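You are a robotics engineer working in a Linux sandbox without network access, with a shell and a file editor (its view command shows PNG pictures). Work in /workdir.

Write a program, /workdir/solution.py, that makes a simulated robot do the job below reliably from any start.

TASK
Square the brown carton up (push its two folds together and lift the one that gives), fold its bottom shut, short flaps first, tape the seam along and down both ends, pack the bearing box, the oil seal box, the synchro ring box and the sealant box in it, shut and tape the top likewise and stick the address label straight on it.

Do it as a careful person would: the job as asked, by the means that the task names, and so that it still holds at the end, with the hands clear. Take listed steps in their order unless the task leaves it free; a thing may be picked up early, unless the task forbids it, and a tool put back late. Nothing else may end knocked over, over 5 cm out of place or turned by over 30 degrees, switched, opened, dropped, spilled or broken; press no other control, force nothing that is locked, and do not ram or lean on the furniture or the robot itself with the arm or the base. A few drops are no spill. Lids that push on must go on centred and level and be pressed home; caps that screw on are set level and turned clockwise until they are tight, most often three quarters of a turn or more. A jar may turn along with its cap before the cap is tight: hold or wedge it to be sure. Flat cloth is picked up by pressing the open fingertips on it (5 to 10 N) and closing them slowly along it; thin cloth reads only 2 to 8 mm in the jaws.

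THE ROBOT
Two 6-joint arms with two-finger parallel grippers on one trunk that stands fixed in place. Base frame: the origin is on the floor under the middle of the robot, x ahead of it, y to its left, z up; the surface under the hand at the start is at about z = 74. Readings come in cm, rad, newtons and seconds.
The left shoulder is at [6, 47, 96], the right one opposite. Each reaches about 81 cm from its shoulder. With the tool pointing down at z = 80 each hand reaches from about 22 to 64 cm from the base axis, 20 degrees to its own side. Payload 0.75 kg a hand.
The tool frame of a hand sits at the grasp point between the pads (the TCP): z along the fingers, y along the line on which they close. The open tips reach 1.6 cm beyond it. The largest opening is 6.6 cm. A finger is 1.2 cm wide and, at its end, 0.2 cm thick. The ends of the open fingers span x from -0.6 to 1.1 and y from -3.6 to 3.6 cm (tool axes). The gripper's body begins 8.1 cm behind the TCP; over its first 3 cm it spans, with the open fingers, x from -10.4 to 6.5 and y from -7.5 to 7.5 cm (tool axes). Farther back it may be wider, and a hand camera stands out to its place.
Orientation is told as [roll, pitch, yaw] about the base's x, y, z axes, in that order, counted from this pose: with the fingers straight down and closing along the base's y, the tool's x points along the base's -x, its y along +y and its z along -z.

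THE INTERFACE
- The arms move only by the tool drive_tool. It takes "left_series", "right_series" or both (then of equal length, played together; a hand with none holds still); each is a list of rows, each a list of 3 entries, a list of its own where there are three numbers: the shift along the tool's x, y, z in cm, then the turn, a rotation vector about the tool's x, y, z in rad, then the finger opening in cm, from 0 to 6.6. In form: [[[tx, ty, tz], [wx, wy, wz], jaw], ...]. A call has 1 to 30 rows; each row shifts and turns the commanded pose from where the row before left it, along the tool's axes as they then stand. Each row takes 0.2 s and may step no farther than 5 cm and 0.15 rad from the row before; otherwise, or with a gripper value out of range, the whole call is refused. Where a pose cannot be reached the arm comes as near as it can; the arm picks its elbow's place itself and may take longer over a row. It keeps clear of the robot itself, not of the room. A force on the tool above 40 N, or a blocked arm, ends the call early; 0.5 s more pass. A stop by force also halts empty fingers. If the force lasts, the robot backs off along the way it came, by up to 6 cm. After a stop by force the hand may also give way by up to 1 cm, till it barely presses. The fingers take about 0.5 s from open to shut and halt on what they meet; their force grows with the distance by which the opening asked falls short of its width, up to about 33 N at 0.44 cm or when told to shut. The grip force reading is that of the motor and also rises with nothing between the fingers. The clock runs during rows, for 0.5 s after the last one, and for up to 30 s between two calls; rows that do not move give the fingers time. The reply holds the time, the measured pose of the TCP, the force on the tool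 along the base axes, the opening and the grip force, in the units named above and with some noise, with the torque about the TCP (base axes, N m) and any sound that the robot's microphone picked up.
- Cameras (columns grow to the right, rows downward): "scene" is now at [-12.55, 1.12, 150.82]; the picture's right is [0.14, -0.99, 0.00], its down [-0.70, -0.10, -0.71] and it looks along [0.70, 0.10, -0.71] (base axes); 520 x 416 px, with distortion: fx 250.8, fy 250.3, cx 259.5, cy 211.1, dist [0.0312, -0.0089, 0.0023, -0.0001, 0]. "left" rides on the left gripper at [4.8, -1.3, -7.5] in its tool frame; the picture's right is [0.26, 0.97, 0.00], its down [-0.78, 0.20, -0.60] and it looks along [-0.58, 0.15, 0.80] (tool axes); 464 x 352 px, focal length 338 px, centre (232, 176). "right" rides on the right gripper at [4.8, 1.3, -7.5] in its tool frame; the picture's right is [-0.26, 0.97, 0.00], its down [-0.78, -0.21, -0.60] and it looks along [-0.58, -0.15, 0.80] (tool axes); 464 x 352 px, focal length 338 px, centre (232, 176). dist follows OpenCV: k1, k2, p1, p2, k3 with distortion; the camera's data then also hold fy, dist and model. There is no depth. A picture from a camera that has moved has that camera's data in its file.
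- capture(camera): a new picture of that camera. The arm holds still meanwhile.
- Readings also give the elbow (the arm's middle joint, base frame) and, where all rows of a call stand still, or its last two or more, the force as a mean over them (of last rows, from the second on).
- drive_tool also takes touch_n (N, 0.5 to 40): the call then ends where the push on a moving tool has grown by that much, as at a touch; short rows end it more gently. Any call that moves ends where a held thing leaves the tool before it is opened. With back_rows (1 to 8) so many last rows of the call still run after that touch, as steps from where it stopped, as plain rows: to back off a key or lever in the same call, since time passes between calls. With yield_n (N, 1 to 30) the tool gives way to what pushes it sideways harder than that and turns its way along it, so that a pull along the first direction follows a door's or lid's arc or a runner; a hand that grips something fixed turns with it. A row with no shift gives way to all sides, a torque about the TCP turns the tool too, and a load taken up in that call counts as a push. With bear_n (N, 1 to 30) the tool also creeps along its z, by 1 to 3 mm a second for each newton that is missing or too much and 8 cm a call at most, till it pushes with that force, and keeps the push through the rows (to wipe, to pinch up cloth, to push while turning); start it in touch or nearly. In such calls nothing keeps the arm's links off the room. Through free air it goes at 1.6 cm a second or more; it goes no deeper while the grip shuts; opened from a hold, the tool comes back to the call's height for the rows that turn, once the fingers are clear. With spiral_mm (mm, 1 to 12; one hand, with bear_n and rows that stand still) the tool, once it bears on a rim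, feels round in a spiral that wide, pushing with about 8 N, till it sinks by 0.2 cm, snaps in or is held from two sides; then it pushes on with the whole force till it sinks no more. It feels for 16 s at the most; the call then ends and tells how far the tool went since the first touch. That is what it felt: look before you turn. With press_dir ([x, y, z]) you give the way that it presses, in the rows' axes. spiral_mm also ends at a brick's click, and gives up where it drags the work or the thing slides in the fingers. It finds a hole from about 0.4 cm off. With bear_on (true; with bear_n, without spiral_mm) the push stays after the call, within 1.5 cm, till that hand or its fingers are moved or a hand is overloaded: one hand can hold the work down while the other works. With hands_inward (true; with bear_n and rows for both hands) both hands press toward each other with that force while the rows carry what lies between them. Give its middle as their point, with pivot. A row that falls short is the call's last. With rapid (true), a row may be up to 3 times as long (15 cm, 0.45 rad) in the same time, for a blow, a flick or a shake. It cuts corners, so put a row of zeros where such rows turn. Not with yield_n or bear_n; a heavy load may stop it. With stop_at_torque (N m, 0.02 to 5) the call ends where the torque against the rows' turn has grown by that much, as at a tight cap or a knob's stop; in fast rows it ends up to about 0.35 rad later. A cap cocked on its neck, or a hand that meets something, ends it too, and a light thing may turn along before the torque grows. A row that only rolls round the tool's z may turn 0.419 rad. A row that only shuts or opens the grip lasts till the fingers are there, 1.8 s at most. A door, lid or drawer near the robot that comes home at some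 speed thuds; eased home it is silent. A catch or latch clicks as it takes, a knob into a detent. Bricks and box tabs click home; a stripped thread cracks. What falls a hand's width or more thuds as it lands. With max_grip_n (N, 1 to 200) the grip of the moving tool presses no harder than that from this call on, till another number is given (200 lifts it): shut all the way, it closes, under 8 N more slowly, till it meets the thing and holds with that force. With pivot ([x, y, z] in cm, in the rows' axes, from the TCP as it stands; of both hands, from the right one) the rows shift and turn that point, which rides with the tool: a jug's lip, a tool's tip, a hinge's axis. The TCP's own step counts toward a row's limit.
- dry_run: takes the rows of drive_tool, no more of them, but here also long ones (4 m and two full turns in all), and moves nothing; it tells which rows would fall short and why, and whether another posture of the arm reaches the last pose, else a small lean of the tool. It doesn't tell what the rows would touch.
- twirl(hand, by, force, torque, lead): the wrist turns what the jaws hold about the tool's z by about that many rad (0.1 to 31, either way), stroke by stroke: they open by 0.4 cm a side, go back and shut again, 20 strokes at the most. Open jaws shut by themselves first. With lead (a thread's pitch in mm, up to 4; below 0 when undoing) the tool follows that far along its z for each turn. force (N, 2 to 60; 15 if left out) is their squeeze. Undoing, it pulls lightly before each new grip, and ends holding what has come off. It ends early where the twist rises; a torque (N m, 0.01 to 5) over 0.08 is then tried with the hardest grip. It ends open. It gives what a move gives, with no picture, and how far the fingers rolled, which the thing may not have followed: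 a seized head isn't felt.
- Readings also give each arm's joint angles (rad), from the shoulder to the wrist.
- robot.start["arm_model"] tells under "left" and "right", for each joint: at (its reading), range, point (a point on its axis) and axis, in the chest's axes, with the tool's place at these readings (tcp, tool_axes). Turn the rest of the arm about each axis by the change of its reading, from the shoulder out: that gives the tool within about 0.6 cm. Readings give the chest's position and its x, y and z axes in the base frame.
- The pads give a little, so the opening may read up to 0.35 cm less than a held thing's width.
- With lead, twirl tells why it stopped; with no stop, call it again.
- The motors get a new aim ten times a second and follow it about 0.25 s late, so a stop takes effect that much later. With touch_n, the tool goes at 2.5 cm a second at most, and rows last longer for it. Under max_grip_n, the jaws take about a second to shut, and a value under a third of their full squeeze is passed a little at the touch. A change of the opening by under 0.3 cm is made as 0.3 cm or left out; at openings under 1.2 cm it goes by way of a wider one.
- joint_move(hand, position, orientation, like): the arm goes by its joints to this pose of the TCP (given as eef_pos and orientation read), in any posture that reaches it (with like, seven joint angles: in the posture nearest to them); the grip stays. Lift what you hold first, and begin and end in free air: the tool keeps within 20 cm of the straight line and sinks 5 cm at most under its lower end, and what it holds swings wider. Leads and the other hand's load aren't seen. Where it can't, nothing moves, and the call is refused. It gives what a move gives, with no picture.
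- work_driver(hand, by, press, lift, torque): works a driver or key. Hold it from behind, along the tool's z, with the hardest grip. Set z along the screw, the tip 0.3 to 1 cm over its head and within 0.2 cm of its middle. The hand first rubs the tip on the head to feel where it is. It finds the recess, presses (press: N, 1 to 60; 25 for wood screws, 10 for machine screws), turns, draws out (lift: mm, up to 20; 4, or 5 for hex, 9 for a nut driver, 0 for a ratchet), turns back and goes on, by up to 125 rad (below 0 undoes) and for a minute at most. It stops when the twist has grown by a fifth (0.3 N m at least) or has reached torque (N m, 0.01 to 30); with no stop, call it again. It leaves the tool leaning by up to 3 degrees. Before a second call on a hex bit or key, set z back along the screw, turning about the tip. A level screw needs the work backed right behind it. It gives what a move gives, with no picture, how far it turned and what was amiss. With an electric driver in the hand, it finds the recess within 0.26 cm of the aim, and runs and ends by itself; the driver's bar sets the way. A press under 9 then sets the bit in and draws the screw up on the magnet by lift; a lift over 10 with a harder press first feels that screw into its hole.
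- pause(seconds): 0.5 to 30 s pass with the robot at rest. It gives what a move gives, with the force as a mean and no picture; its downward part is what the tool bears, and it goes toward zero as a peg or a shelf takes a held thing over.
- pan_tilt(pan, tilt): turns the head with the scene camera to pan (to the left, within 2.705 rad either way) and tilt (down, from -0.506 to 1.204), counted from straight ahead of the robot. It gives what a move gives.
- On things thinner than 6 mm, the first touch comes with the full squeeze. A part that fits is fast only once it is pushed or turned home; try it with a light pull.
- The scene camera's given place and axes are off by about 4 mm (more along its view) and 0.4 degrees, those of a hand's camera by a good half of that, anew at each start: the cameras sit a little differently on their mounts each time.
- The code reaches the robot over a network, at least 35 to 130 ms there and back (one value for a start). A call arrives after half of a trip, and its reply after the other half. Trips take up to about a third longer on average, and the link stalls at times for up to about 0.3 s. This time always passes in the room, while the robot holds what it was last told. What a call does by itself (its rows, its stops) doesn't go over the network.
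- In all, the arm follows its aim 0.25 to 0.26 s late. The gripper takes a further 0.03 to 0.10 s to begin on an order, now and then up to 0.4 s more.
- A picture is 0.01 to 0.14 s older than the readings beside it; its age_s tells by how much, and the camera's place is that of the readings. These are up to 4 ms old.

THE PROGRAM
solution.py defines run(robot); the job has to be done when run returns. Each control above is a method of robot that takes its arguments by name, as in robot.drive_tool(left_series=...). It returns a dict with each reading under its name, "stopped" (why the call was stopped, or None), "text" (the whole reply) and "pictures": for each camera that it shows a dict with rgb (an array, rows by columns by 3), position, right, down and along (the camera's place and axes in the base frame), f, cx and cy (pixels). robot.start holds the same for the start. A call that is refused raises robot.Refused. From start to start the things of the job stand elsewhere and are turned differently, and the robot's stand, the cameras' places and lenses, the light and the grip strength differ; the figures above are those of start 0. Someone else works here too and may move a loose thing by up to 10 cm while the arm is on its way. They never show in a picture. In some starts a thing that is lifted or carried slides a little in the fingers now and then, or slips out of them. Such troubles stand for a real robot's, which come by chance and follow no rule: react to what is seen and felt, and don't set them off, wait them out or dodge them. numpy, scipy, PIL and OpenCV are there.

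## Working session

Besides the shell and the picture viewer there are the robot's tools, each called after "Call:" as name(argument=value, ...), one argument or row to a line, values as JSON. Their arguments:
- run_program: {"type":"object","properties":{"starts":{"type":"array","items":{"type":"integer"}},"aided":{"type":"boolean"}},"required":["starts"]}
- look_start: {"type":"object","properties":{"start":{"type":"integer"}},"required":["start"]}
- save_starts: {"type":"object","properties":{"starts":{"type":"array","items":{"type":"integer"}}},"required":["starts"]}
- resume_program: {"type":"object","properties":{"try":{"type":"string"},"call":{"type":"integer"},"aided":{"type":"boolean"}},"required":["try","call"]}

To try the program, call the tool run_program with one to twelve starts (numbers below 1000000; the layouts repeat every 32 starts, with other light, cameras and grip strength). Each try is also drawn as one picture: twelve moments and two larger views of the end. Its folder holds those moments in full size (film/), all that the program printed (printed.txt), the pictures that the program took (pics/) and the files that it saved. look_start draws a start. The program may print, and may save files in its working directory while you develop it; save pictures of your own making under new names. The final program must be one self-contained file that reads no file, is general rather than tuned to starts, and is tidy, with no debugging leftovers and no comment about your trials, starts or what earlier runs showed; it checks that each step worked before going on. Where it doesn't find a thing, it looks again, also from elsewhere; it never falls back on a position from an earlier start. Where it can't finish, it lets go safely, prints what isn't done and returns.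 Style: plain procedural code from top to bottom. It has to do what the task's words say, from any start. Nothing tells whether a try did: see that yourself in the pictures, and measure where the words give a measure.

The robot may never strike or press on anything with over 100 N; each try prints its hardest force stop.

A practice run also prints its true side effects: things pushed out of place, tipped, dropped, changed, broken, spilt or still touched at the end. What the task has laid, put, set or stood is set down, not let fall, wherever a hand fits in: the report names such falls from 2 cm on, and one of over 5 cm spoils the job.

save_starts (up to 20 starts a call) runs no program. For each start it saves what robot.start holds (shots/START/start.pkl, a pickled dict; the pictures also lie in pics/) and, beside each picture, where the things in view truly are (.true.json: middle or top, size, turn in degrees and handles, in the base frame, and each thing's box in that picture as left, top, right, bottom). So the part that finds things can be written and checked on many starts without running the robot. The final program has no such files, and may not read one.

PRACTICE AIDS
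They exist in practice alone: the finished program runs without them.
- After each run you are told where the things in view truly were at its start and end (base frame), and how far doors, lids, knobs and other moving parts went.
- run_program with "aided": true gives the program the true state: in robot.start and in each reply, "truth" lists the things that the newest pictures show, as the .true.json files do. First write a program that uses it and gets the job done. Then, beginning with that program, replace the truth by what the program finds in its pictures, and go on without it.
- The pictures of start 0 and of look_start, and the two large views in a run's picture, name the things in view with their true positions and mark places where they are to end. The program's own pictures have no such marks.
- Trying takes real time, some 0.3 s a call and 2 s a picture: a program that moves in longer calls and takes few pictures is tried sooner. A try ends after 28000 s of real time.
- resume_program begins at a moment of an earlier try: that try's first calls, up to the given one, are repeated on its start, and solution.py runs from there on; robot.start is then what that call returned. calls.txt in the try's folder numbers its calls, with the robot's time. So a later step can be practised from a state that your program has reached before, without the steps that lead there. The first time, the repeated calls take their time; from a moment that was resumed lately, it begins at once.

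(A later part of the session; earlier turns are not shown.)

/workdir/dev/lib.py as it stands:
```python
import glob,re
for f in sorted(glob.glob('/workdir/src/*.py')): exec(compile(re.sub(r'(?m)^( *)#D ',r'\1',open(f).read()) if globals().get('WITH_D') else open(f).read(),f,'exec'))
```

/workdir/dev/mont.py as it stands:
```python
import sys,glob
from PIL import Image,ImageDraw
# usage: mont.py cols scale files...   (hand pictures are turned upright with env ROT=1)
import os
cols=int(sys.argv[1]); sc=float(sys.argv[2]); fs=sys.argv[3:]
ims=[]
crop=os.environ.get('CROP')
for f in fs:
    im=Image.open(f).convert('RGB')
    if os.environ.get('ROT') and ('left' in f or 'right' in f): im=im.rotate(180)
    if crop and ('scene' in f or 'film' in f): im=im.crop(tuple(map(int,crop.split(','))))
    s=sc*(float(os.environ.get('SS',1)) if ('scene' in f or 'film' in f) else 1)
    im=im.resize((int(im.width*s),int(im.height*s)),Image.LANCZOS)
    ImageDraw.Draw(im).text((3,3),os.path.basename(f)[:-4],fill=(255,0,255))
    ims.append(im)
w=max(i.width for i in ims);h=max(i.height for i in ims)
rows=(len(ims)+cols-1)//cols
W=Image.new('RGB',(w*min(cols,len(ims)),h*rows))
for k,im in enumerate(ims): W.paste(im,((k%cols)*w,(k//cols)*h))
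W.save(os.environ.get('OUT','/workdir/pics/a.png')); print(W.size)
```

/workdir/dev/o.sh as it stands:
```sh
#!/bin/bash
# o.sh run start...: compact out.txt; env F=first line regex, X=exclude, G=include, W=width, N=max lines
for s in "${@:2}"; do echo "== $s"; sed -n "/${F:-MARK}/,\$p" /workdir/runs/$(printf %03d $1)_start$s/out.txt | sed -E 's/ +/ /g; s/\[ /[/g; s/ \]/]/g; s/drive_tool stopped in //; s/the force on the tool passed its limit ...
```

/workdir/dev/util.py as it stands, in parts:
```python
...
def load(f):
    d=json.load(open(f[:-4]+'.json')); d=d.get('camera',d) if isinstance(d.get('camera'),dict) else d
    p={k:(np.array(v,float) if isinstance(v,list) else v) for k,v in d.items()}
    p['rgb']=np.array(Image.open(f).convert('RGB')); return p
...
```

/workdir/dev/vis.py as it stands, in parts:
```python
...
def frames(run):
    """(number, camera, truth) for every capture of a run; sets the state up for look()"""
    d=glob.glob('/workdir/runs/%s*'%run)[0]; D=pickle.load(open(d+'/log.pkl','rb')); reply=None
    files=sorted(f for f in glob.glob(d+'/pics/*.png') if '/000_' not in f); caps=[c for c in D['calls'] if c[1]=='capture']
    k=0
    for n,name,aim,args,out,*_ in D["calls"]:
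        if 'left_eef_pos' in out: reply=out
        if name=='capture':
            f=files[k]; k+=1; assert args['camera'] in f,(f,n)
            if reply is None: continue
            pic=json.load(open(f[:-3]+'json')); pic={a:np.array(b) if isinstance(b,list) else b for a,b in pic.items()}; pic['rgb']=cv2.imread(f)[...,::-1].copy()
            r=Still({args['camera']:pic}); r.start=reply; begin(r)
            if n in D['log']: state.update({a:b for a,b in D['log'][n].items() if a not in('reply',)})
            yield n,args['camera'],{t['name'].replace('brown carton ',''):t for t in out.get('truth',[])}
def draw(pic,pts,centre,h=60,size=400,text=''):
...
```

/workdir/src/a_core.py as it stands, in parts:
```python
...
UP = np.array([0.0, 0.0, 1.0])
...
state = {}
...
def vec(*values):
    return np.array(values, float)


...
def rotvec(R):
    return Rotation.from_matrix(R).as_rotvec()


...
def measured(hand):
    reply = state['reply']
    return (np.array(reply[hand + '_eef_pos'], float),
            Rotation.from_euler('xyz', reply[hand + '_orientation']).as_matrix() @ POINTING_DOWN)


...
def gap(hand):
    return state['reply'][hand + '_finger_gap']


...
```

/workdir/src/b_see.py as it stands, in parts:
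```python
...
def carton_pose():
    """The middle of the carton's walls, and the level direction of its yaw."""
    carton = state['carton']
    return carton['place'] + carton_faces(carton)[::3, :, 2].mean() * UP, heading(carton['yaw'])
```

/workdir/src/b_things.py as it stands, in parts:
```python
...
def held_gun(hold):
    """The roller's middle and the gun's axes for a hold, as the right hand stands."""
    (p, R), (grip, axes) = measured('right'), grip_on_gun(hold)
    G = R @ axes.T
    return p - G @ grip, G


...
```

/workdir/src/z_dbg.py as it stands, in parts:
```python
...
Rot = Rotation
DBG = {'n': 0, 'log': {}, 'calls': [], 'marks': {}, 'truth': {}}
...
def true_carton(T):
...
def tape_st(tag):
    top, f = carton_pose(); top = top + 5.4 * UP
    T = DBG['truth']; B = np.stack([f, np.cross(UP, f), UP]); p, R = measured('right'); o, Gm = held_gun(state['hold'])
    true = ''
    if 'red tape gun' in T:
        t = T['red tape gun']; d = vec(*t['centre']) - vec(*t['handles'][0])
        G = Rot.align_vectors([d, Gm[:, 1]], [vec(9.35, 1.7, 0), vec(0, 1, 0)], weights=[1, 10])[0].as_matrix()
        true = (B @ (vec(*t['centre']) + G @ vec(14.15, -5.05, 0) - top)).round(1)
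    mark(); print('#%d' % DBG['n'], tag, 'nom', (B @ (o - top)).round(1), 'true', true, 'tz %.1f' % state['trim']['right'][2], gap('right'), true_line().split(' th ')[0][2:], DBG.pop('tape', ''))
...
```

```bash
cd /workdir; python3 dev/mont.py 3 0.9 runs/092_start4/pics/409_right.png runs/092_start5/pics/309_right.png runs/092_start0/pics/311_right.png runs/092_start1/pics/290_right.png runs/092_start9/pics/319_right.png runs/092_start7/pics/298_right.png; F="MARK 4" W=190 G="wall|on nom|over nom|beside|top nom|lean|away" dev/o.sh 92 4 5 | cut -c1-190 | head -42
```

```text
(1251, 632)
== 4
#84 SAW [40.7 -10.4] yaw 7 0.44 walls 88 left 0 right -1 far -2 | c [41 -10.4 86.6] yaw -173 th 89 
#107 SAW [40.6 -11.3] yaw 4 0.48 walls 90 left 0 right 0 far 46 | c [40.7 -11.4 86.6] yaw -177 th 90 lB54
#129 SAW [40.5 -11.4] yaw 4 0.51 walls 87 left -1 right -1 far 46 | c [40.5 -11.6 86.6] yaw -176 th 88 lB54 rB61
#151 SAW [39.8 -10.9] yaw 3 0.55 walls 87 left 42 right -1 near 78 far 90 | c [40.1 -11.1 86.6] yaw -177 th 88 fB38 lB88 rB83
#189 hover nom [14.3 -14.4 -1.6] true [15.6 -14.9 -0.7] tz 1.6 2.17 [39.7 -11.8 86.6] yaw 179 
#193 beside nom [12.6 -0.2 -5.9] true [14.1 -0.8 -5.1] tz 3.1 2.17 [39.7 -11.8 86.6] yaw 179 13,-5
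#203 wall nom [9.2 -0.1 -4.5] true [12.6 -0.3 -3.7] tz 2.8 2.3 [39.7 -10.6 86.6] yaw 179 12,-5 12,-5 11,-5 10,-5 10,-5 9,-5 9,-5 8,-5 7,-5+
#206 on nom [7.7 0.3 -0.5] true [11.7 0.3 0.3] tz 2.7 2.35 [39.7 -10.6 86.6] yaw 179 7,-3 7,-2+ 7,-1
#210 over nom [7.7 0.1 1.9] true [8.8 0.1 2.5] tz 2.7 2.17 [39.7 -10.6 86.6] yaw 179 8,0 12,1 10,2
#215 top nom [0.3 -0.2 -0] true [2 -1 0.9] tz -1.6 2.18 [39.7 -10.6 86.6] yaw 179 9,1+ 8,1 6,1 3,1 1,1
#229 top nom [-17 -0.7 -3] true [-15.8 -0.8 -2.4] tz -2.0 2.17 [39.7 -10.8 86.6] yaw 179 -1,1 -4,1 -6,1SNAP -8,1 -10,1 -11,1 -12,1 -13,1
#236 lean 56 nom [-13.7 -0 -3.1] true [-13.2 -0.1 -2.5] tz -0.0 2.17 [39.7 -10.8 86.6] yaw 179 -11,2 -14,-0 -13,-2
#240 wall nom [-12.6 0.2 -3.6] true [-12.2 -0.1 -3.2] tz 0.4 2.19 [39.7 -10.8 86.6] yaw 179 -12,-2 -12,-2 -11,-2 -10,-2+
#243 on nom [-12 0.1 -6] true [-12.2 -0.2 -6.4] tz -0.3 2.25 [39.7 -10.8 86.6] yaw 179 -10,-3 -10,-4+ -10,-5
#248 away nom [-17.6 -11.9 -2.5] true [-18.2 -11.7 -2.6] tz 0.2 2.3 [39.7 -10.8 86.6] yaw 179 -10,-5 -10,-5SNAP -16,-2
#266 SAW [39.4 -10.8] yaw -1 0.48 walls 88 left 83 right 16 | c [39.7 -10.8 86.6] yaw 179 th 90 bB90 rB90
#304 hover nom [14.1 -9.8 -1] true [15.6 -10.2 -1.8] tz 1.5 2.17 [39.7 -12.2 86.6] yaw 179 
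#308 beside nom [12.5 -0 -5.8] true [14 -0.4 -6.5] tz 2.9 2.17 [39.7 -12.2 86.6] yaw 179 13,-5
#315 wall nom [10.6 -0.5 -4.5] true [12.7 -0.7 -5.1] tz 2.8 2.18 [39.7 -11.5 86.6] yaw 180 12,-5 12,-5 11,-5 10,-5 10,-5 9,-5+
#318 on nom [9.7 0.1 -1.2] true [12.7 0.7 -1.9] tz 3.3 2.24 [39.7 -11.4 86.6] yaw 179 8,-3 8,-2+ 8,-1+
#322 over nom [7.8 0 1.9] true [9.6 0.7 1.2] tz 2.8 2.17 [39.7 -11.4 86.6] yaw 179 9,0 12,1 10,2
#327 top nom [-0.3 -0 0.7] true [3.4 -0.2 0.9] tz -0.4 2.28 [39.7 -11.6 86.6] yaw 179 9,1+ 8,1 6,1+ 3,1+ 1,1+
#340 top nom [-13.4 -0 0.2] true [-9.6 -0.1 0.9] tz -0.8 2.32 [39.7 -11.2 86.6] yaw 179 -1,1+ -4,1+ -6,1+ -8,1 -10,1+ -11,1 -12,1+
#346 lean 56 nom [-14.1 -0.1 -3.5] true [-12.3 -0 -3.5] tz 0.8 2.17 [39.7 -11.2 86.6] yaw 179 -11,2 -14,-0 -13,-2
#348 wall nom [-13.7 0 -3.7] true [-12.2 -0.5 -4.1] tz 1.3 2.19 [39.7 -11.2 86.6] yaw 179 -12,-2 -12,-2+
#351 on nom [-13.2 0.2 -6.2] true [-12.2 -0.1 -7.3] tz 0.7 2.24 [39.7 -11.1 86.6] yaw 179 -11,-3 -11,-4 -11,-5
#358 away nom [-17.6 -11.9 -2.4] true [-17.2 -11.7 -3.4] tz 0.7 2.28 [39.7 -11 86.6] yaw 179 -11,-5 -11,-5 -11,-5 -11,-5 -16,-2SNAP
#644 SAW [38.5 -18] yaw -3 0.47 walls 90 left -7 right -28 far 0 | c [38.8 -18.3 79.2] yaw -4 th 90 bT-26
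#656 SAW [40.8 -11.8] yaw 7 0.49 walls 92 left -8 right -14 far 0 | c [41 -12.1 79.2] yaw 6 th 90 bT-13
#680 SAW [40.7 -12] yaw 6 0.52 walls 90 left -8 right -13 far 57 | c [41 -12.1 79.2] yaw 6 th 90 bB90 bT-13 fB90 fT-10 lB90 rT56
#702 SAW [40.8 -11.9] yaw 7 0.55 walls 90 left -10 right -16 far 44 | c [41.1 -12.1 79.2] yaw 6 th 90 bT-13 fB90 fT-10 lT62 rB90 rT56
#722 SAW [40.7 -11.1] yaw 8 0.53 walls 90 left -7 right -18 near 84 far 88 | c [40.9 -11.4 79.2] yaw 8 th 90 bB90 bT-14 fB90 fT42 lT86 rB90 rT86
#726 SAW [40.6 -11.1] yaw 8 0.55 walls 90 left 48 right -18 far 86 | no truth
#766 hover nom [14.4 -11 -3] true [15.9 -11.7 -2.1] tz 1.5 2.17 [41.6 -12.1 79.2] yaw 9 
#770 beside nom [12.5 -0.1 -5.8] true [13.8 -0.7 -4.8] tz 3.6 2.17 [41.6 -12.1 79.2] yaw 9 13,-5
#777 wall nom [11 -0.3 -4.5] true [12.6 -0.8 -3.5] tz 3.2 2.17 [41.5 -11.9 79.2] yaw 8 12,-5 12,-5 11,-5 10,-5 10,-5+
#780 on nom [9 0.3 -0.7] true [12 0.6 0.2] tz 3.0 2.25 [41.5 -11.9 79.2] yaw 8 9,-3 9,-2+ 8,-1+
#784 over nom [8.3 -0.2 2.1] true [9.8 0.3 3.1] tz 3.0 2.17 [41.5 -11.9 79.2] yaw 8 9,0 12,1 10,2
#789 top nom [-0.2 0.1 -0.1] true [1.4 0.1 1] tz -0.8 2.17 [41.5 -11.9 79.2] yaw 8 9,1 8,1+ 6,1 3,1+ 1,1+
#801 top nom [-13.6 0 -0.8] true [-12.1 -0.1 0.2] tz -1.2 2.17 [41.5 -11.9 79.2] yaw 8 -1,1+ -4,1+ -6,1+ -8,1+ -10,1+ -11,1
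#807 lean 68 nom [-13.5 -0.1 -3.3] true [-13 -0.2 -2.1] tz 0.4 2.17 [41.5 -11.9 79.2] yaw 8 -11,2 -14,-0 -13,-2
```

View /workdir/pics/a.png

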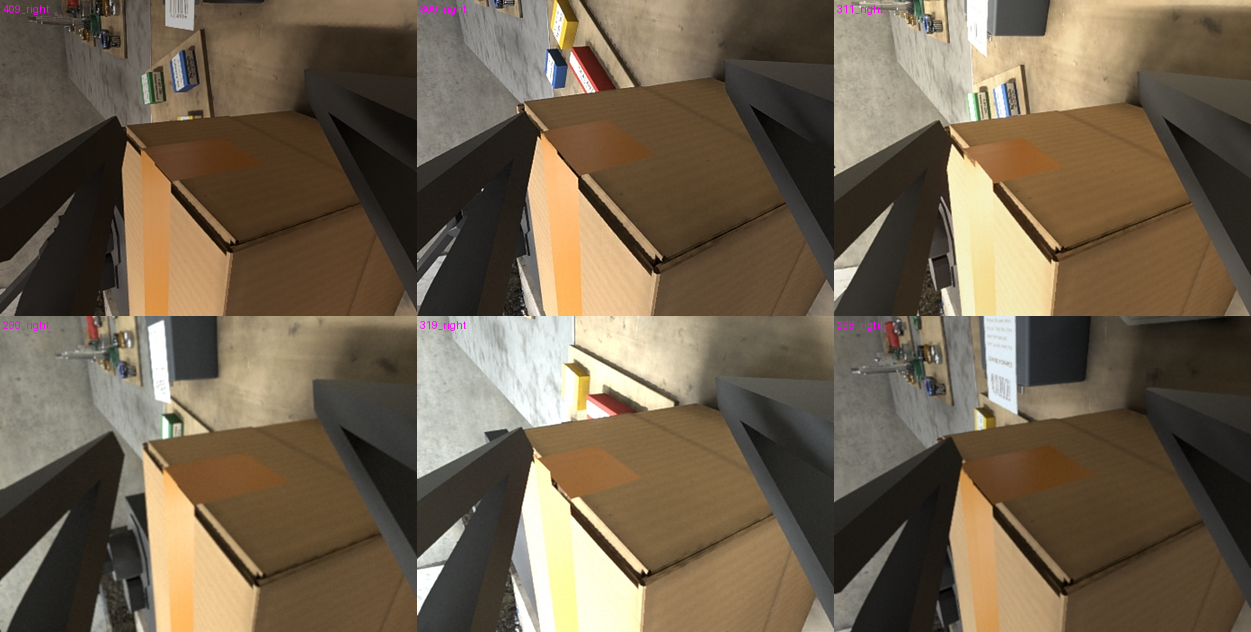

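```bash
cd /workdir; cat dev/vis.py | head -30; cat > /tmp/g.py <<'E'
import pickle,sys,numpy as np
exec(open('/workdir/dev/vis.py').read())
d=pickle.load(open('/workdir/runs/%s/log.pkl'%sys.argv[1],'rb'))
a,b=int(sys.argv[2]),int(sys.argv[3])
for c in d['calls']:
    if a<=c[0]<=b and 'truth' in c[4] and 'left_eef_pos' in c[4]:
        st=d['log'][max(k for k in d['log'] if k<=c[0])]; state.update(st); o=state['reply']=c[4]
        T=DBG['truth']={t['name'].replace('brown carton ',''):t for t in o['truth']}
        if 'red tape gun' not in T: continue
        top,f=carton_pose(); top=top+5.4*UP; B=np.stack([f,np.cross(UP,f),UP]); p,R=measured('right'); n,Gm=held_gun(state['hold'])
        t=T['red tape gun']; dd=vec(*t['centre'])-vec(*t['handles'][0])
        G=Rot.align_vectors([dd,Gm[:,1]],[vec(9.35,1.7,0),vec(0,1,0)],weights=[1,10])[0].as_matrix()
        tr=vec(*t['centre'])+G@vec(14.15,-5.05,0)
        try: oo,Rr,th=true_carton(T); cc=oo+Rr@vec(11,0,7.5); cc=(B@(cc-top))[:2].round(1)
        except: cc=''
        print(' '.join(('%d nom %s true %s rot %s grip %s gap %.2f F %s lag %s carton %s %s'%(c[0],(B@(n-top)).round(1),(B@(tr-top)).round(1),np.degrees(rotvec(Gm.T@G)).round(0),(G.T@(p-tr)).round(1),gap('right'),np.round(o['right_contact_force']).astype(int),(p-c[2]['right'][0]).round(1),cc,''.join(w for w in ('rip','snap') if w in o['text'].split('heard')[-1] and 'heard' in o['text']))).split()).replace('[ ','[').replace(' ]',']').replace('. ',' ').replace('.]',']'))
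E
python3 /tmp/g.py 092_start1 704 716; echo; python3 /tmp/g.py 092_start4 799 816
```

```text
WITH_D=globals().get("WITH_D");exec(open("/workdir/dev/lib.py").read())
import json,time,sys
sys.path.insert(0,'/workdir/dev'); from layouts import things, flatpose
class Still:
    def __init__(s,pics): s.pics=pics
    def capture(s,camera): return {'pictures':s.pics}
    def pan_tilt(s,**k): return state['reply']
def shot(s):
    d=pickle.load(open('/workdir/shots/%d/start.pkl'%s,'rb')); r=Still(d['pictures']); r.start=d; begin(r); return things(s)
LOGS={}
def frames(run):
    """(number, camera, truth) for every capture of a run; sets the state up for look()"""
    d=glob.glob('/workdir/runs/%s*'%run)[0]; D=pickle.load(open(d+'/log.pkl','rb')); reply=None
    files=sorted(f for f in glob.glob(d+'/pics/*.png') if '/000_' not in f); caps=[c for c in D['calls'] if c[1]=='capture']
    k=0
    for n,name,aim,args,out,*_ in D["calls"]:
        if 'left_eef_pos' in out: reply=out
        if name=='capture':
            f=files[k]; k+=1; assert args['camera'] in f,(f,n)
            if reply is None: continue
            pic=json.load(open(f[:-3]+'json')); pic={a:np.array(b) if isinstance(b,list) else b for a,b in pic.items()}; pic['rgb']=cv2.imread(f)[...,::-1].copy()
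            r=Still({args['camera']:pic}); r.start=reply; begin(r)
            if n in D['log']: state.update({a:b for a,b in D['log'][n].items() if a not in('reply',)})
            yield n,args['camera'],{t['name'].replace('brown carton ',''):t for t in out.get('truth',[])}
def draw(pic,pts,centre,h=60,size=400,text=''):
    u,v=project(pic,centre).astype(int); im=np.pad(pic['rgb'],((300,300),(300,300),(0,0)))[v+300-h:v+300+h,u+300-h:u+300+h]
    im=cv2.resize(im,(size,size),interpolation=cv2.INTER_CUBIC); k=size/2/h
    for p in (project(pic,pts).reshape(-1,2)-(u-h,v-h)+.5)*k: cv2.circle(im,(int(p[0]),int(p[1])),1,(0,255,255),-1)
    cv2.putText(im,text,(3,14),0,.45,(255,0,255),1); return im
def sheet(ims,cols=4,out='/workdir/pics/a.png'):
704 nom [-6.7 0 0.9] true [-5.1 -0.1 0.9] rot [-0 -1 1] grip [-18.3 2.1 -1.2] gap 2.16 F [8 2 4] lag [0.4 0 0] carton [0.1 -0.2] rip
705 nom [-9.1 -0.1 0.9] true [-7.6 -0.2 0.9] rot [-0 -1 1] grip [-18.2 2.1 -1.2] gap 2.16 F [7 3 3] lag [0.3 -0 0] carton [0.1 -0.2] rip
706 nom [-10.8 -0.1 0.9] true [-9.1 -0.3 1] rot [-0 -1 1] grip [-18.3 2.1 -1.2] gap 2.16 F [7 4 2] lag [0.4 0 0] carton [0.1 -0.2] rip
707 nom [-11.7 0 0.9] true [-10 -0.1 0.9] rot [-0 -1 1] grip [-18.3 2.1 -1.2] gap 2.16 F [7 3 3] lag [0.4 0 -0] carton [0.1 -0.2]
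708 nom [-14.3 -0.4 0.4] true [-12.8 -0.4 0.3] rot [-0 -0 0] grip [-18.2 2.1 -1.1] gap 2.16 F [2 1 -10] lag [-0.2 -0.1 -1.7] carton [0.1 -0.2]
709 nom [-14.2 0.1 1.8] true [-12.5 -0.5 1.8] rot [-0 -2 0] grip [-18.6 2 -1.2] gap 2.16 F [8 5 -9] lag [0 0.1 -1.1] carton [0.1 -0.2]
710 nom [-14.4 0.1 0.7] true [-12.2 -0.8 1.1] rot [-0 -3 1] grip [-19.1 1.9 -1.2] gap 2.16 F [1 0 1] lag [-0 -0.1 -0.5] carton [0.1 -0.2]
711 nom [-14.3 0.6 -0.3] true [-11.7 -0.8 0.4] rot [-0 -5 1] grip [-19.9 2.2 -1.1] gap 2.16 F [1 1 4] lag [-0.5 0.2 -0.2] carton [0.1 -0.2]
712 nom [-14.6 1 -1] true [-11.7 -0.8 0.2] rot [-0 -6 3] grip [-20 2.3 -1.1] gap 2.21 F [-12 -3 10] lag [-1.9 0.1 0.1] carton [0.1 -0.2]
713 nom [-13.2 0.4 -1.9] true [-10 -1.5 0.2] rot [-0 -6 6] grip [-20 2.3 -1.1] gap 2.27 F [-13 -4 7] lag [-2.1 0.2 0.1] carton [2 -0.1]
714 nom [-12.4 -0 -2.5] true [-9 -2.4 0.1] rot [-0 -7 7] grip [-19.9 2.2 -1.1] gap 2.32 F [-12 -4 2] lag [-2.1 0.2 -0] carton [3 -0.1]
715 nom [-11.7 -0.4 -2.9] true [-8.6 -4.5 0.4] rot [-1 -13 9] grip [-19.9 2.2 -1] gap 2.38 F [-10 -4 2] lag [-1.7 0.1 -0.1] carton [3.1 -0.1]
716 nom [-10.9 -0.4 -2.8] true [-7.9 -4.7 0.4] rot [-1 -13 8] grip [-19.8 2.1 -1] gap 2.35 F [-14 -8 10] lag [-1.5 -0 -0] carton [3.8 0.2]

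799 nom [-9.4 0.1 -0.2] true [-7.9 0.1 0.9] rot [-0 -0 5] grip [-18.7 2.9 -1] gap 2.17 F [5 3 2] lag [0.5 -0 -0] carton [0.1 -0.1] rip
800 nom [-11.8 0.1 -0.2] true [-10.4 0 0.9] rot [-0 -1 4] grip [-18.6 2.9 -1] gap 2.17 F [5 2 2] lag [0.3 0.1 0.1] carton [0.1 -0.1] rip
801 nom [-13.6 0 -0.8] true [-12.1 -0.1 0.2] rot [-0 -1 4] grip [-18.7 2.9 -1] gap 2.17 F [1 1 -4] lag [-0 0.2 -0.4] carton [0.1 -0.1]
802 nom [-13.8 -0.6 -0.6] true [-12.5 -0.5 0.3] rot [0 0 4] grip [-18.6 2.9 -1] gap 2.17 F [2 2 -10] lag [-0.2 -0.1 -1.7] carton [0.1 -0.1]
803 nom [-14.4 -0 1.4] true [-13.3 -0.1 2.6] rot [-0 -1 4] grip [-18.7 2.9 -1] gap 2.17 F [7 4 -8] lag [0.2 0 -1.1] carton [0.1 -0.1]
804 nom [-14.9 -0.1 0.3] true [-14.1 -0.3 1.5] rot [-0 -1 4] grip [-18.8 3.1 -0.9] gap 2.17 F [1 0 2] lag [0 -0.2 -0.4] carton [0.1 -0.1]
805 nom [-14.5 0.2 -1.4] true [-14.2 0.1 -0.3] rot [-0 -1 3] grip [-18.9 3.2 -0.8] gap 2.17 F [0 1 2] lag [-0.1 -0 -0.3] carton [0.1 -0.1]
806 nom [-14.2 -0.4 -3.4] true [-13.8 -0.4 -2.3] rot [-0 -1 4] grip [-18.9 3.3 -0.8] gap 2.17 F [-2 -1 3] lag [-0 -0.4 -0.4] carton [0.1 -0.1]
807 nom [-13.5 -0.1 -3.3] true [-13 -0.2 -2.1] rot [-0 -1 4] grip [-18.9 3.4 -0.8] gap 2.17 F [-3 -2 -2] lag [-0.1 -0.4 -0.4] carton [0.1 -0.1]
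808 nom [-12.8 0.1 -3.3] true [-12.5 0 -2.3] rot [-0 -1 3] grip [-18.9 3.3 -0.8] gap 2.17 F [-3 -3 -6] lag [-0.2 -0.3 -0.5] carton [0.1 -0.1]
809 nom [-12.8 0.2 -3.6] true [-12.4 0.1 -2.6] rot [-0 -1 3] grip [-18.9 3.4 -0.9] gap 2.17 F [-5 -2 -8] lag [-0.6 -0.3 -0.7] carton [0.1 -0.1]
810 nom [-12.6 0.3 -3.9] true [-12.4 -0.1 -3.1] rot [-0 -2 3] grip [-18.9 3.3 -0.9] gap 2.17 F [-7 -3 -16] lag [-0.9 -0.3 -0.9] carton [0.1 -0.1] rip
811 nom [-12.5 0.6 -4] true [-12.4 0.1 -3.3] rot [-0 -2 2] grip [-18.9 3.4 -0.8] gap 2.17 F [-6 -3 4] lag [-1.4 -0.3 -0.5] carton [0.1 -0.1]
812 nom [-12.6 0 -5.1] true [-12.4 -0.5 -4.3] rot [-0 -2 3] grip [-18.9 3.3 -0.9] gap 2.17 F [-8 -4 3] lag [-1.3 -0.3 -0.4] carton [0.1 -0.1] rip
813 nom [-12.7 -0.5 -6.9] true [-12.4 -1.1 -6.2] rot [-0 -2 2] grip [-18.9 3.4 -0.9] gap 2.17 F [-7 -2 -15] lag [-1.2 -0.4 -1.2] carton [0.1 -0.1] ripsnap
814 nom [-12.4 -0.1 -6.2] true [-12.3 -1.2 -5.8] rot [-0 -4 1] grip [-19 3.2 -1] gap 2.21 F [-4 -1 -15] lag [-1 -0.3 -1.5] carton [0.1 -0.1]
815 nom [-12.5 0 -5.9] true [-12.5 -1 -5.5] rot [-0 -3 0] grip [-18.9 3.2 -1] gap 2.23 F [-5 0 -16] lag [-1 -0.3 -1.7] carton [0.1 -0.1] snap
816 nom [-14.8 -0.1 -4] true [-14.7 -0.8 -3.6] rot [-0 -2 0] grip [-18.8 3.1 -1] gap 2.23 F [5 4 -10] lag [0.1 -0.2 -1] carton [0.1 -0.1]
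```

```bash
cd /workdir; F="MARK 1" W=170 N=60 dev/o.sh 92 23 | sed '/MARK 3/q'; python3 /tmp/j2.py 092_start23 52 61 | cut -c1-190
```

```text
== 23
MARK 1 making way for the carton call 8 t 5 cpu 3
#23 board slid from [42.4 2.99 76.48] l tip [42.1 6.4 74.9] miss [-0.4 -0.4 -0] [0 0 -0] trim [1.6 3.3 -1.5] F [-1 -11 17] gap 0.0 q [-0.8 0.8 1.3 -0 0.9 0]
board [42.55 6.55 74] -66.0 None
work place [39 -18 74]
MARK 2 squaring the carton up call 26 t 28 cpu 3
#27 SAW [38.7 -36.7] yaw -104 0.44 walls 2 | c [38.5 -36.6 74.6] yaw -104 th 2 
room [(0.4, 0.0, array([-2., 10])), (0.9, -3.5, array([-1.5, 8])), (-0.5, 3.5, array([-2 , 12.5]))]
#36 dragged by [-1.5 8 0] c [38.2 -29.1 74.6] yaw -104 th 2 r [38.4 -29.1 75.3]
#36 r tip [38.4 -29.1 75.3] miss [1.4 -1.5 0.9] [-0 -1 -1] trim [0.1 0.1 0] F [-4 -13 26] gap 5.13 q [0.5 0.4 2 -0 0.6 0.8]
#38 SAW [37.8 -28.6] yaw -105 0.41 | c [37.7 -28.6 74.6] yaw -104 th 2 
room [(0.4, 0.0, array([-1., 2])), (1.1, -3.5, array([0., 0])), (-0.2, 3.5, array([-1.5, 4.5]))]
#41 SAW [38 -28.7] yaw -105 0.40 | c [37.7 -28.6 74.6] yaw -104 th 2 
#53 STOP row 1 (right hand):  48 N 
 touch -0.62 0.86
#58 lift 0.0 span 36.56 left 1.1 c [39 -26.8 74.7] yaw -105 th 2 
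#59 lift 1.0 span 36.51 left 3.5 c [40.5 -24.8 74.9] yaw -109 up 0/-1 th 3 
#60 lift 2.5 span 36.46 left 5.0 c [41.4 -23.4 75.4] yaw -111 th 7 
#64 SAW [39.2 -28] yaw -98 0.41 | c [38.9 -27.9 74.6] yaw -98 th 2 
 touch -0.39 1.02
 touch -0.38 0.78
#67 lift 0.0 span 36.58 left 1.4 c [39.9 -26.6 74.6] yaw -101 up -1/-0 th 2 
#68 lift 1.0 span 36.45 left 3.3 c [41.6 -25.3 74.8] yaw -105 th 3 
#69 lift 2.5 span 36.40 left 4.6 c [42.4 -24.1 75.3] yaw -107 th 7 
#73 SAW [41.1 -27.2] yaw -104 0.40 | c [40.9 -27 74.6] yaw -104 th 2 
 touch -0.47 1.16
 touch 0.78 0.92
#76 lift 0.0 span 36.53 left 1.3 c [40.8 -26.9 74.7] yaw -105 th 2 
#77 lift 1.0 span 36.46 left 3.2 c [42 -25.3 74.8] yaw -107 th 3 
#78 lift 2.5 span 36.42 left 4.4 c [42.7 -24.3 75.3] yaw -109 th 7 
#82 SAW [42 -26.4] yaw -102 0.40 | c [41.8 -26.5 74.6] yaw -103 th 2 
 touch -0.07 0.99
 touch 0.05 0.77
#85 lift 0.0 span 36.57 left 0.4 c [42.5 -26.2 74.7] yaw -101 th 2 
#86 lift 1.0 span 36.51 left 1.9 c [43.3 -25 74.8] yaw -103 th 3 
#87 lift 2.5 span 36.44 left 2.8 c [43.8 -24.2 75.3] yaw -104 th 7 
#88 lift 4.5 span 36.25 left 3.1 c [44.2 -23.8 76.3] yaw -104 th 15 
#89 lift 7.8 span 35.52 left 3.2 c [44.5 -23 78.2] yaw -104 th 31 
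shove 11.0
#90 raise 42 c [42 -20.6 79] yaw -109 th 38 l [44.7 -3.7 74.1] r [33.8 -33 84.2]
#91 raise 55 c [40.9 -19.9 80.2] yaw -108 up -1/0 th 50 l [43 -3.8 74.1] r [33.2 -31.6 86.2]
#92 raise 58 c [39.6 -25.2 81.6] yaw -106 up -5/0 th 62 l [41 -10 75.6] r [32.4 -36.2 87.7]
#93 raise 64 c [38.5 -30.2 82.2] yaw -108 up -6/-0 th 68 l [39.7 -15.6 76] r [31.1 -40.5 88.3]
#94 raise 77 c [39 -29.1 82.8] yaw -109 up -6/0 th 81 l [39 -15.7 75.7] r [31.9 -37.7 89.5]
#95 raise 90 c [38 -27.4 82.8] yaw -104 up -6/0 th 104 lB5 l [34.9 -16.7 75.3] r [32.6 -33.8 89.9]
#96 raise 102 c [39.1 -26.9 83.3] yaw -108 up -10/0 th 118 lB6 l [37 -15.3 76.2] r [33.6 -31.5 89.3]
#97 SAW [40.5 -26.7] yaw -111 0.33 walls 104 | c [39.1 -26.9 83.3] yaw -108 up -10/0 th 118 lB6
#98 pressed c [40 -27.5 83.3] yaw -108 up -14/0 th 135 bB-2 lB6 l [37.9 -14.5 75.9] r [35.1 -30.5 88.1]
#99 STOP row 3 (left hand):  40 N 
#105 over 133 c [41.1 -24 79.6] yaw -106 th 135 r [37 -25.6 85.6]
#106 over 136 c [41.5 -23.5 79.6] yaw -107 th 135 r [37.5 -25.1 85.5]
#108 free c [39.2 -29.6 81.9] yaw -106 th 88 
#109 SAW [39.2 -29.5] yaw -106 0.46 walls 88 | c [39.2 -29.6 81.9] yaw -106 th 88 
MARK 3 standing it bottom up call 109 t 142 cpu 12
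52 c [37.7 -28.6 74.6] yaw -104 up 0/0 th 2 | L [39.7 -8.5 74.1] lag [-0.3 0.2 0.1] F [-9 12 14] | R [30. -44.8 74.7] lag [0.1 0. 0.2] F [-3 -2 18]
53 c [37.7 -28.6 74.6] yaw -104 up 0/0 th 2 | L [39.8 -8.5 74.1] lag [-0.2 0.2 0.1] F [7 -9 2] | R [30. -44.9 74.8] lag [0.1 -0. 0.8] F [-3 0 8]
54 c [37.7 -28.6 74.6] yaw -104 up 0/0 th 2 | L [40. -8.9 74.2] lag [0. -0.1 0.1] F [-10 15 4] | R [30. -44.9 74.8] lag [0. 0. 0.] F [-2 1 7]
55 c [37.7 -28.6 74.6] yaw -104 up 0/0 th 2 | L [40.2 -9. 74.2] lag [0.2 0. -0.3] F [6 -5 7] | R [30. -44.8 74.8] lag [0. 0. 0.] F [-2 0 3]
56 c [37.7 -28.6 74.6] yaw -104 up 0/0 th 2 | L [40.3 -9.3 74.2] lag [0.3 -0.2 0.5] F [-2 3 8] | R [30. -44.8 74.8] lag [0. 0. 0.] F [-2 1 5]
57 c [37.9 -28.2 74.6] yaw -105 up 0/0 th 2 | L [40.3 -9.3 74.2] lag [0.3 -0.2 0.5] F [2 -2 10] | R [29.9 -42.5 75.6] lag [-0.6 -0.1 -0.3] F [-2 -2 -2]
58 c [39. -26.8 74.7] yaw -105 up -0/-0 th 2 | L [41.6 -8.5 74.2] lag [1.7 0.5 0.5] F [-1 7 10] | R [30.9 -40.9 75.6] lag [-0.4 -1.7 -0.3] F [-10 -16 4]
59 c [40.5 -24.8 74.9] yaw -109 up 0/-1 th 3 | L [44.2 -6.7 74.2] lag [4.2 2.3 0.5] F [2 11 10] | R [31.5 -38.3 76.] lag [-0.7 -2.2 -0.9] F [-8 -18 -4]
60 c [41.4 -23.4 75.4] yaw -111 up -0/-0 th 7 | L [45.8 -5.5 74.2] lag [5.7 3.4 0.5] F [4 14 11] | R [31.9 -36.6 77.] lag [-1. -2.9 -1.4] F [-11 -24 -7]
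61 c [38.9 -27.9 74.6] yaw -98 up 0/0 th 2 | L [40.3 -9.5 74.2] lag [0.3 -0.4 0.5] F [0 1 7] | R [29.8 -45.1 76.5] lag [0. 0. -0.2] F [4 0 -5]
```

```bash
cd /workdir; F="MARK 2" W=150 N=60 dev/o.sh 92 9 5 | sed '/MARK 3/,/^==/{/^==/!d}' | grep -v "raise"
```

```text
== 9
MARK 2 squaring the carton up call 26 t 28 cpu 3
#27 SAW [43 -35.2] yaw -91 0.45 walls 2 | c [42.5 -35 74.6] yaw -90 th 2 
room [(1.2, 0.0, array([-5.5, 6.5])), (1.2, -3.5, array([-3.5, 5.5])), (0.4, 3.5, array([-6.5, 7]))]
#36 dragged by [-5.5 6.5 0] c [38 -28.1 74.6] yaw -89 th 2 r [38.3 -28.5 75.3]
#36 r tip [38.3 -28.5 75.3] miss [1.6 -0.6 0.8] [1 -2 -2] trim [0.2 0.1 0.1] F [8 -3 18] gap 4.93 q [0.5 0.4 2 -0 0.6 0.6]
#38 SAW [37 -28] yaw -87 0.44 | c [36.8 -27.8 74.6] yaw -87 th 2 
room [(1.5, 0.0, array([0., 0])), (1.7, -3.5, array([0., 0])), (1.1, 3.5, array([0., 0]))]
#41 SAW [37.1 -27.9] yaw -87 0.42 | c [36.8 -27.8 74.6] yaw -87 th 2 
#52 STOP row 1 (right hand):  42 N 
 touch -0.64 0.74
 touch -0.68 0.85
#58 lift 0.0 span 36.73 left 0.1 c [37.2 -26.9 74.7] yaw -87 th 2 
#59 lift 1.0 span 36.63 left 0.7 c [37.8 -26.2 75.2] yaw -88 th 6 
#60 STOP row 3 (right hand): the arm was blocked (hand on something outside); the commanded pose is now the 
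#62 lift 2.5 span 31.00 left -0.0 c [37.6 -26.8 74.6] yaw -84 th 2 
#66 SAW [37.8 -27.6] yaw -81 0.38 | c [37.5 -27.3 74.6] yaw -81 th 2 
 touch -0.41 0.97
 touch -0.42 0.72
#69 lift 0.0 span 36.81 left 0.2 c [37.8 -27 74.7] yaw -81 th 2 
#70 lift 1.0 span 36.74 left 0.6 c [38.1 -26.6 75] yaw -81 th 5 
#71 STOP row 3 (right hand): the arm was blocked (hand on something outside); the commanded pose is now the 
#73 STOP row 9 (right hand): the arm was blocked (hand on something outside); the commanded pose is now the 
#74 lift 2.5 span 36.83 left 0.6 c [38.3 -26.6 75.7] yaw -82 up 1/-1 th 6 
#75 lift 4.5 span 36.25 left 0.6 c [38.2 -26.2 76.9] yaw -83 up -1/0 th 19 
#76 lift 7.8 span 35.32 left 0.7 c [38.2 -25.4 78.6] yaw -82 th 34 
shove 7.0
#83 STOP row 3 (right hand):  40 N 
#85 SAW [35.5 -25.3] yaw -84 0.38 walls 106 | c [35.6 -26 81.5] yaw -82 up 0/1 th 109 
#86 pressed c [34.8 -25.4 80.8] yaw -81 up -0/1 th 122 l [32.7 -16.2 77] r [32.3 -30.4 87.7]
#89 over 133 c [34.8 -23.1 79.6] yaw -81 th 135 r [32.1 -26.3 85.6]
#90 over 136 c [35 -22.8 79.6] yaw -81 th 135 r [32.3 -25.9 85.6]
#92 free c [35.6 -29.2 81.9] yaw -81 th 87 
#93 SAW [35.7 -29.1] yaw -80 0.47 walls 86 | c [35.6 -29.2 81.9] yaw -81 th 87 
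== 5
MARK 2 squaring the carton up call 8 t 5 cpu 3
#9 SAW [38.1 -19.7] yaw -105 0.44 walls 2 | c [37.9 -19.7 74.7] yaw -105 th 2 
room [(2.0, 0.0, array([0., 0])), (1.9, -3.5, array([0., 0])), (1.9, 3.5, array([0., 0]))]
#14 SAW [38 -19.7] yaw -105 0.42 | c [37.9 -19.6 74.6] yaw -105 th 2 
#25 STOP row 1 (right hand):  45 N 
 touch -0.08 1.03
 touch 0.14 0.92
#31 lift 0.0 span 37.65 left 1.6 c [39.3 -18.2 74.7] yaw -108 th 2 
#32 lift 1.0 span 37.50 left 3.7 c [40.6 -16.4 74.9] yaw -110 th 4 
#36 SAW [39.8 -17.6] yaw -110 0.41 | c [39.6 -17.6 74.6] yaw -109 th 2 
 touch 0.22 0.93
 touch 0.72 0.53
 touch 0.98 0.77
#40 lift 0.0 span 37.58 left 1.2 c [40.5 -17.5 74.7] yaw -109 th 2 
#41 lift 1.0 span 37.41 left 2.9 c [41.6 -15.9 74.9] yaw -110 th 4 
#42 lift 2.5 span 37.30 left 4.0 c [42.1 -14.9 75.2] yaw -111 th 6 
#46 SAW [39.9 -19.6] yaw -108 0.41 | c [39.4 -19.4 75.1] yaw -108 up 1/-0 th 3 
 touch -0.74 1.29
 touch 0.16 0.83
 touch 0.18 1.0
#50 lift 0.0 span 37.60 left 1.2 c [40.5 -18.6 74.7] yaw -107 th 2 
#51 lift 1.0 span 37.47 left 3.0 c [41.7 -17 75] yaw -108 th 4 
#52 lift 2.5 span 37.30 left 3.9 c [42.2 -16.1 75.3] yaw -109 th 7 
#56 SAW [41.3 -17.5] yaw -109 0.39 | c [41.1 -17.4 74.6] yaw -109 th 2 
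 touch 0.18 1.03
 touch 0.59 0.64
 touch 0.67 0.85
#60 lift 0.0 span 37.64 left 0.5 c [41.8 -17.7 74.6] yaw -106 th 2 
#61 lift 1.0 span 37.56 left 1.9 c [42.6 -16.4 74.8] yaw -107 th 3 
#62 lift 2.5 span 37.44 left 2.5 c [42.9 -15.8 75.1] yaw -108 th 6 
#63 lift 4.5 span 37.23 left 2.8 c [43.2 -15.5 76] yaw -108 th 12 
#64 lift 7.8 span 36.47 left 2.8 c [43.5 -14.9 77.9] yaw -108 th 29 
shove 12.0
#72 SAW [40.5 -19] yaw -107 0.29 walls 104 | c [39.2 -18.9 83.5] yaw -103 up -10/-0 th 118 
#73 pressed c [39.8 -21.2 80.6] yaw -98 up -2/0 th 131 l [37.7 -9.9 76.6] r [38.5 -24.7 86.6]
#76 over 133 c [41 -18.3 79.6] yaw -97 th 135 r [40.3 -19.4 85.6]
#77 over 136 c [41.5 -17.7 79.6] yaw -97 th 135 r [40.7 -18.8 85.6]
#79 free c [37.9 -26.8 81.9] yaw -96 th 90 
#80 SAW [37.7 -26.6] yaw -96 0.48 walls 89 | c [37.9 -26.8 81.9] yaw -96 th 90 
```

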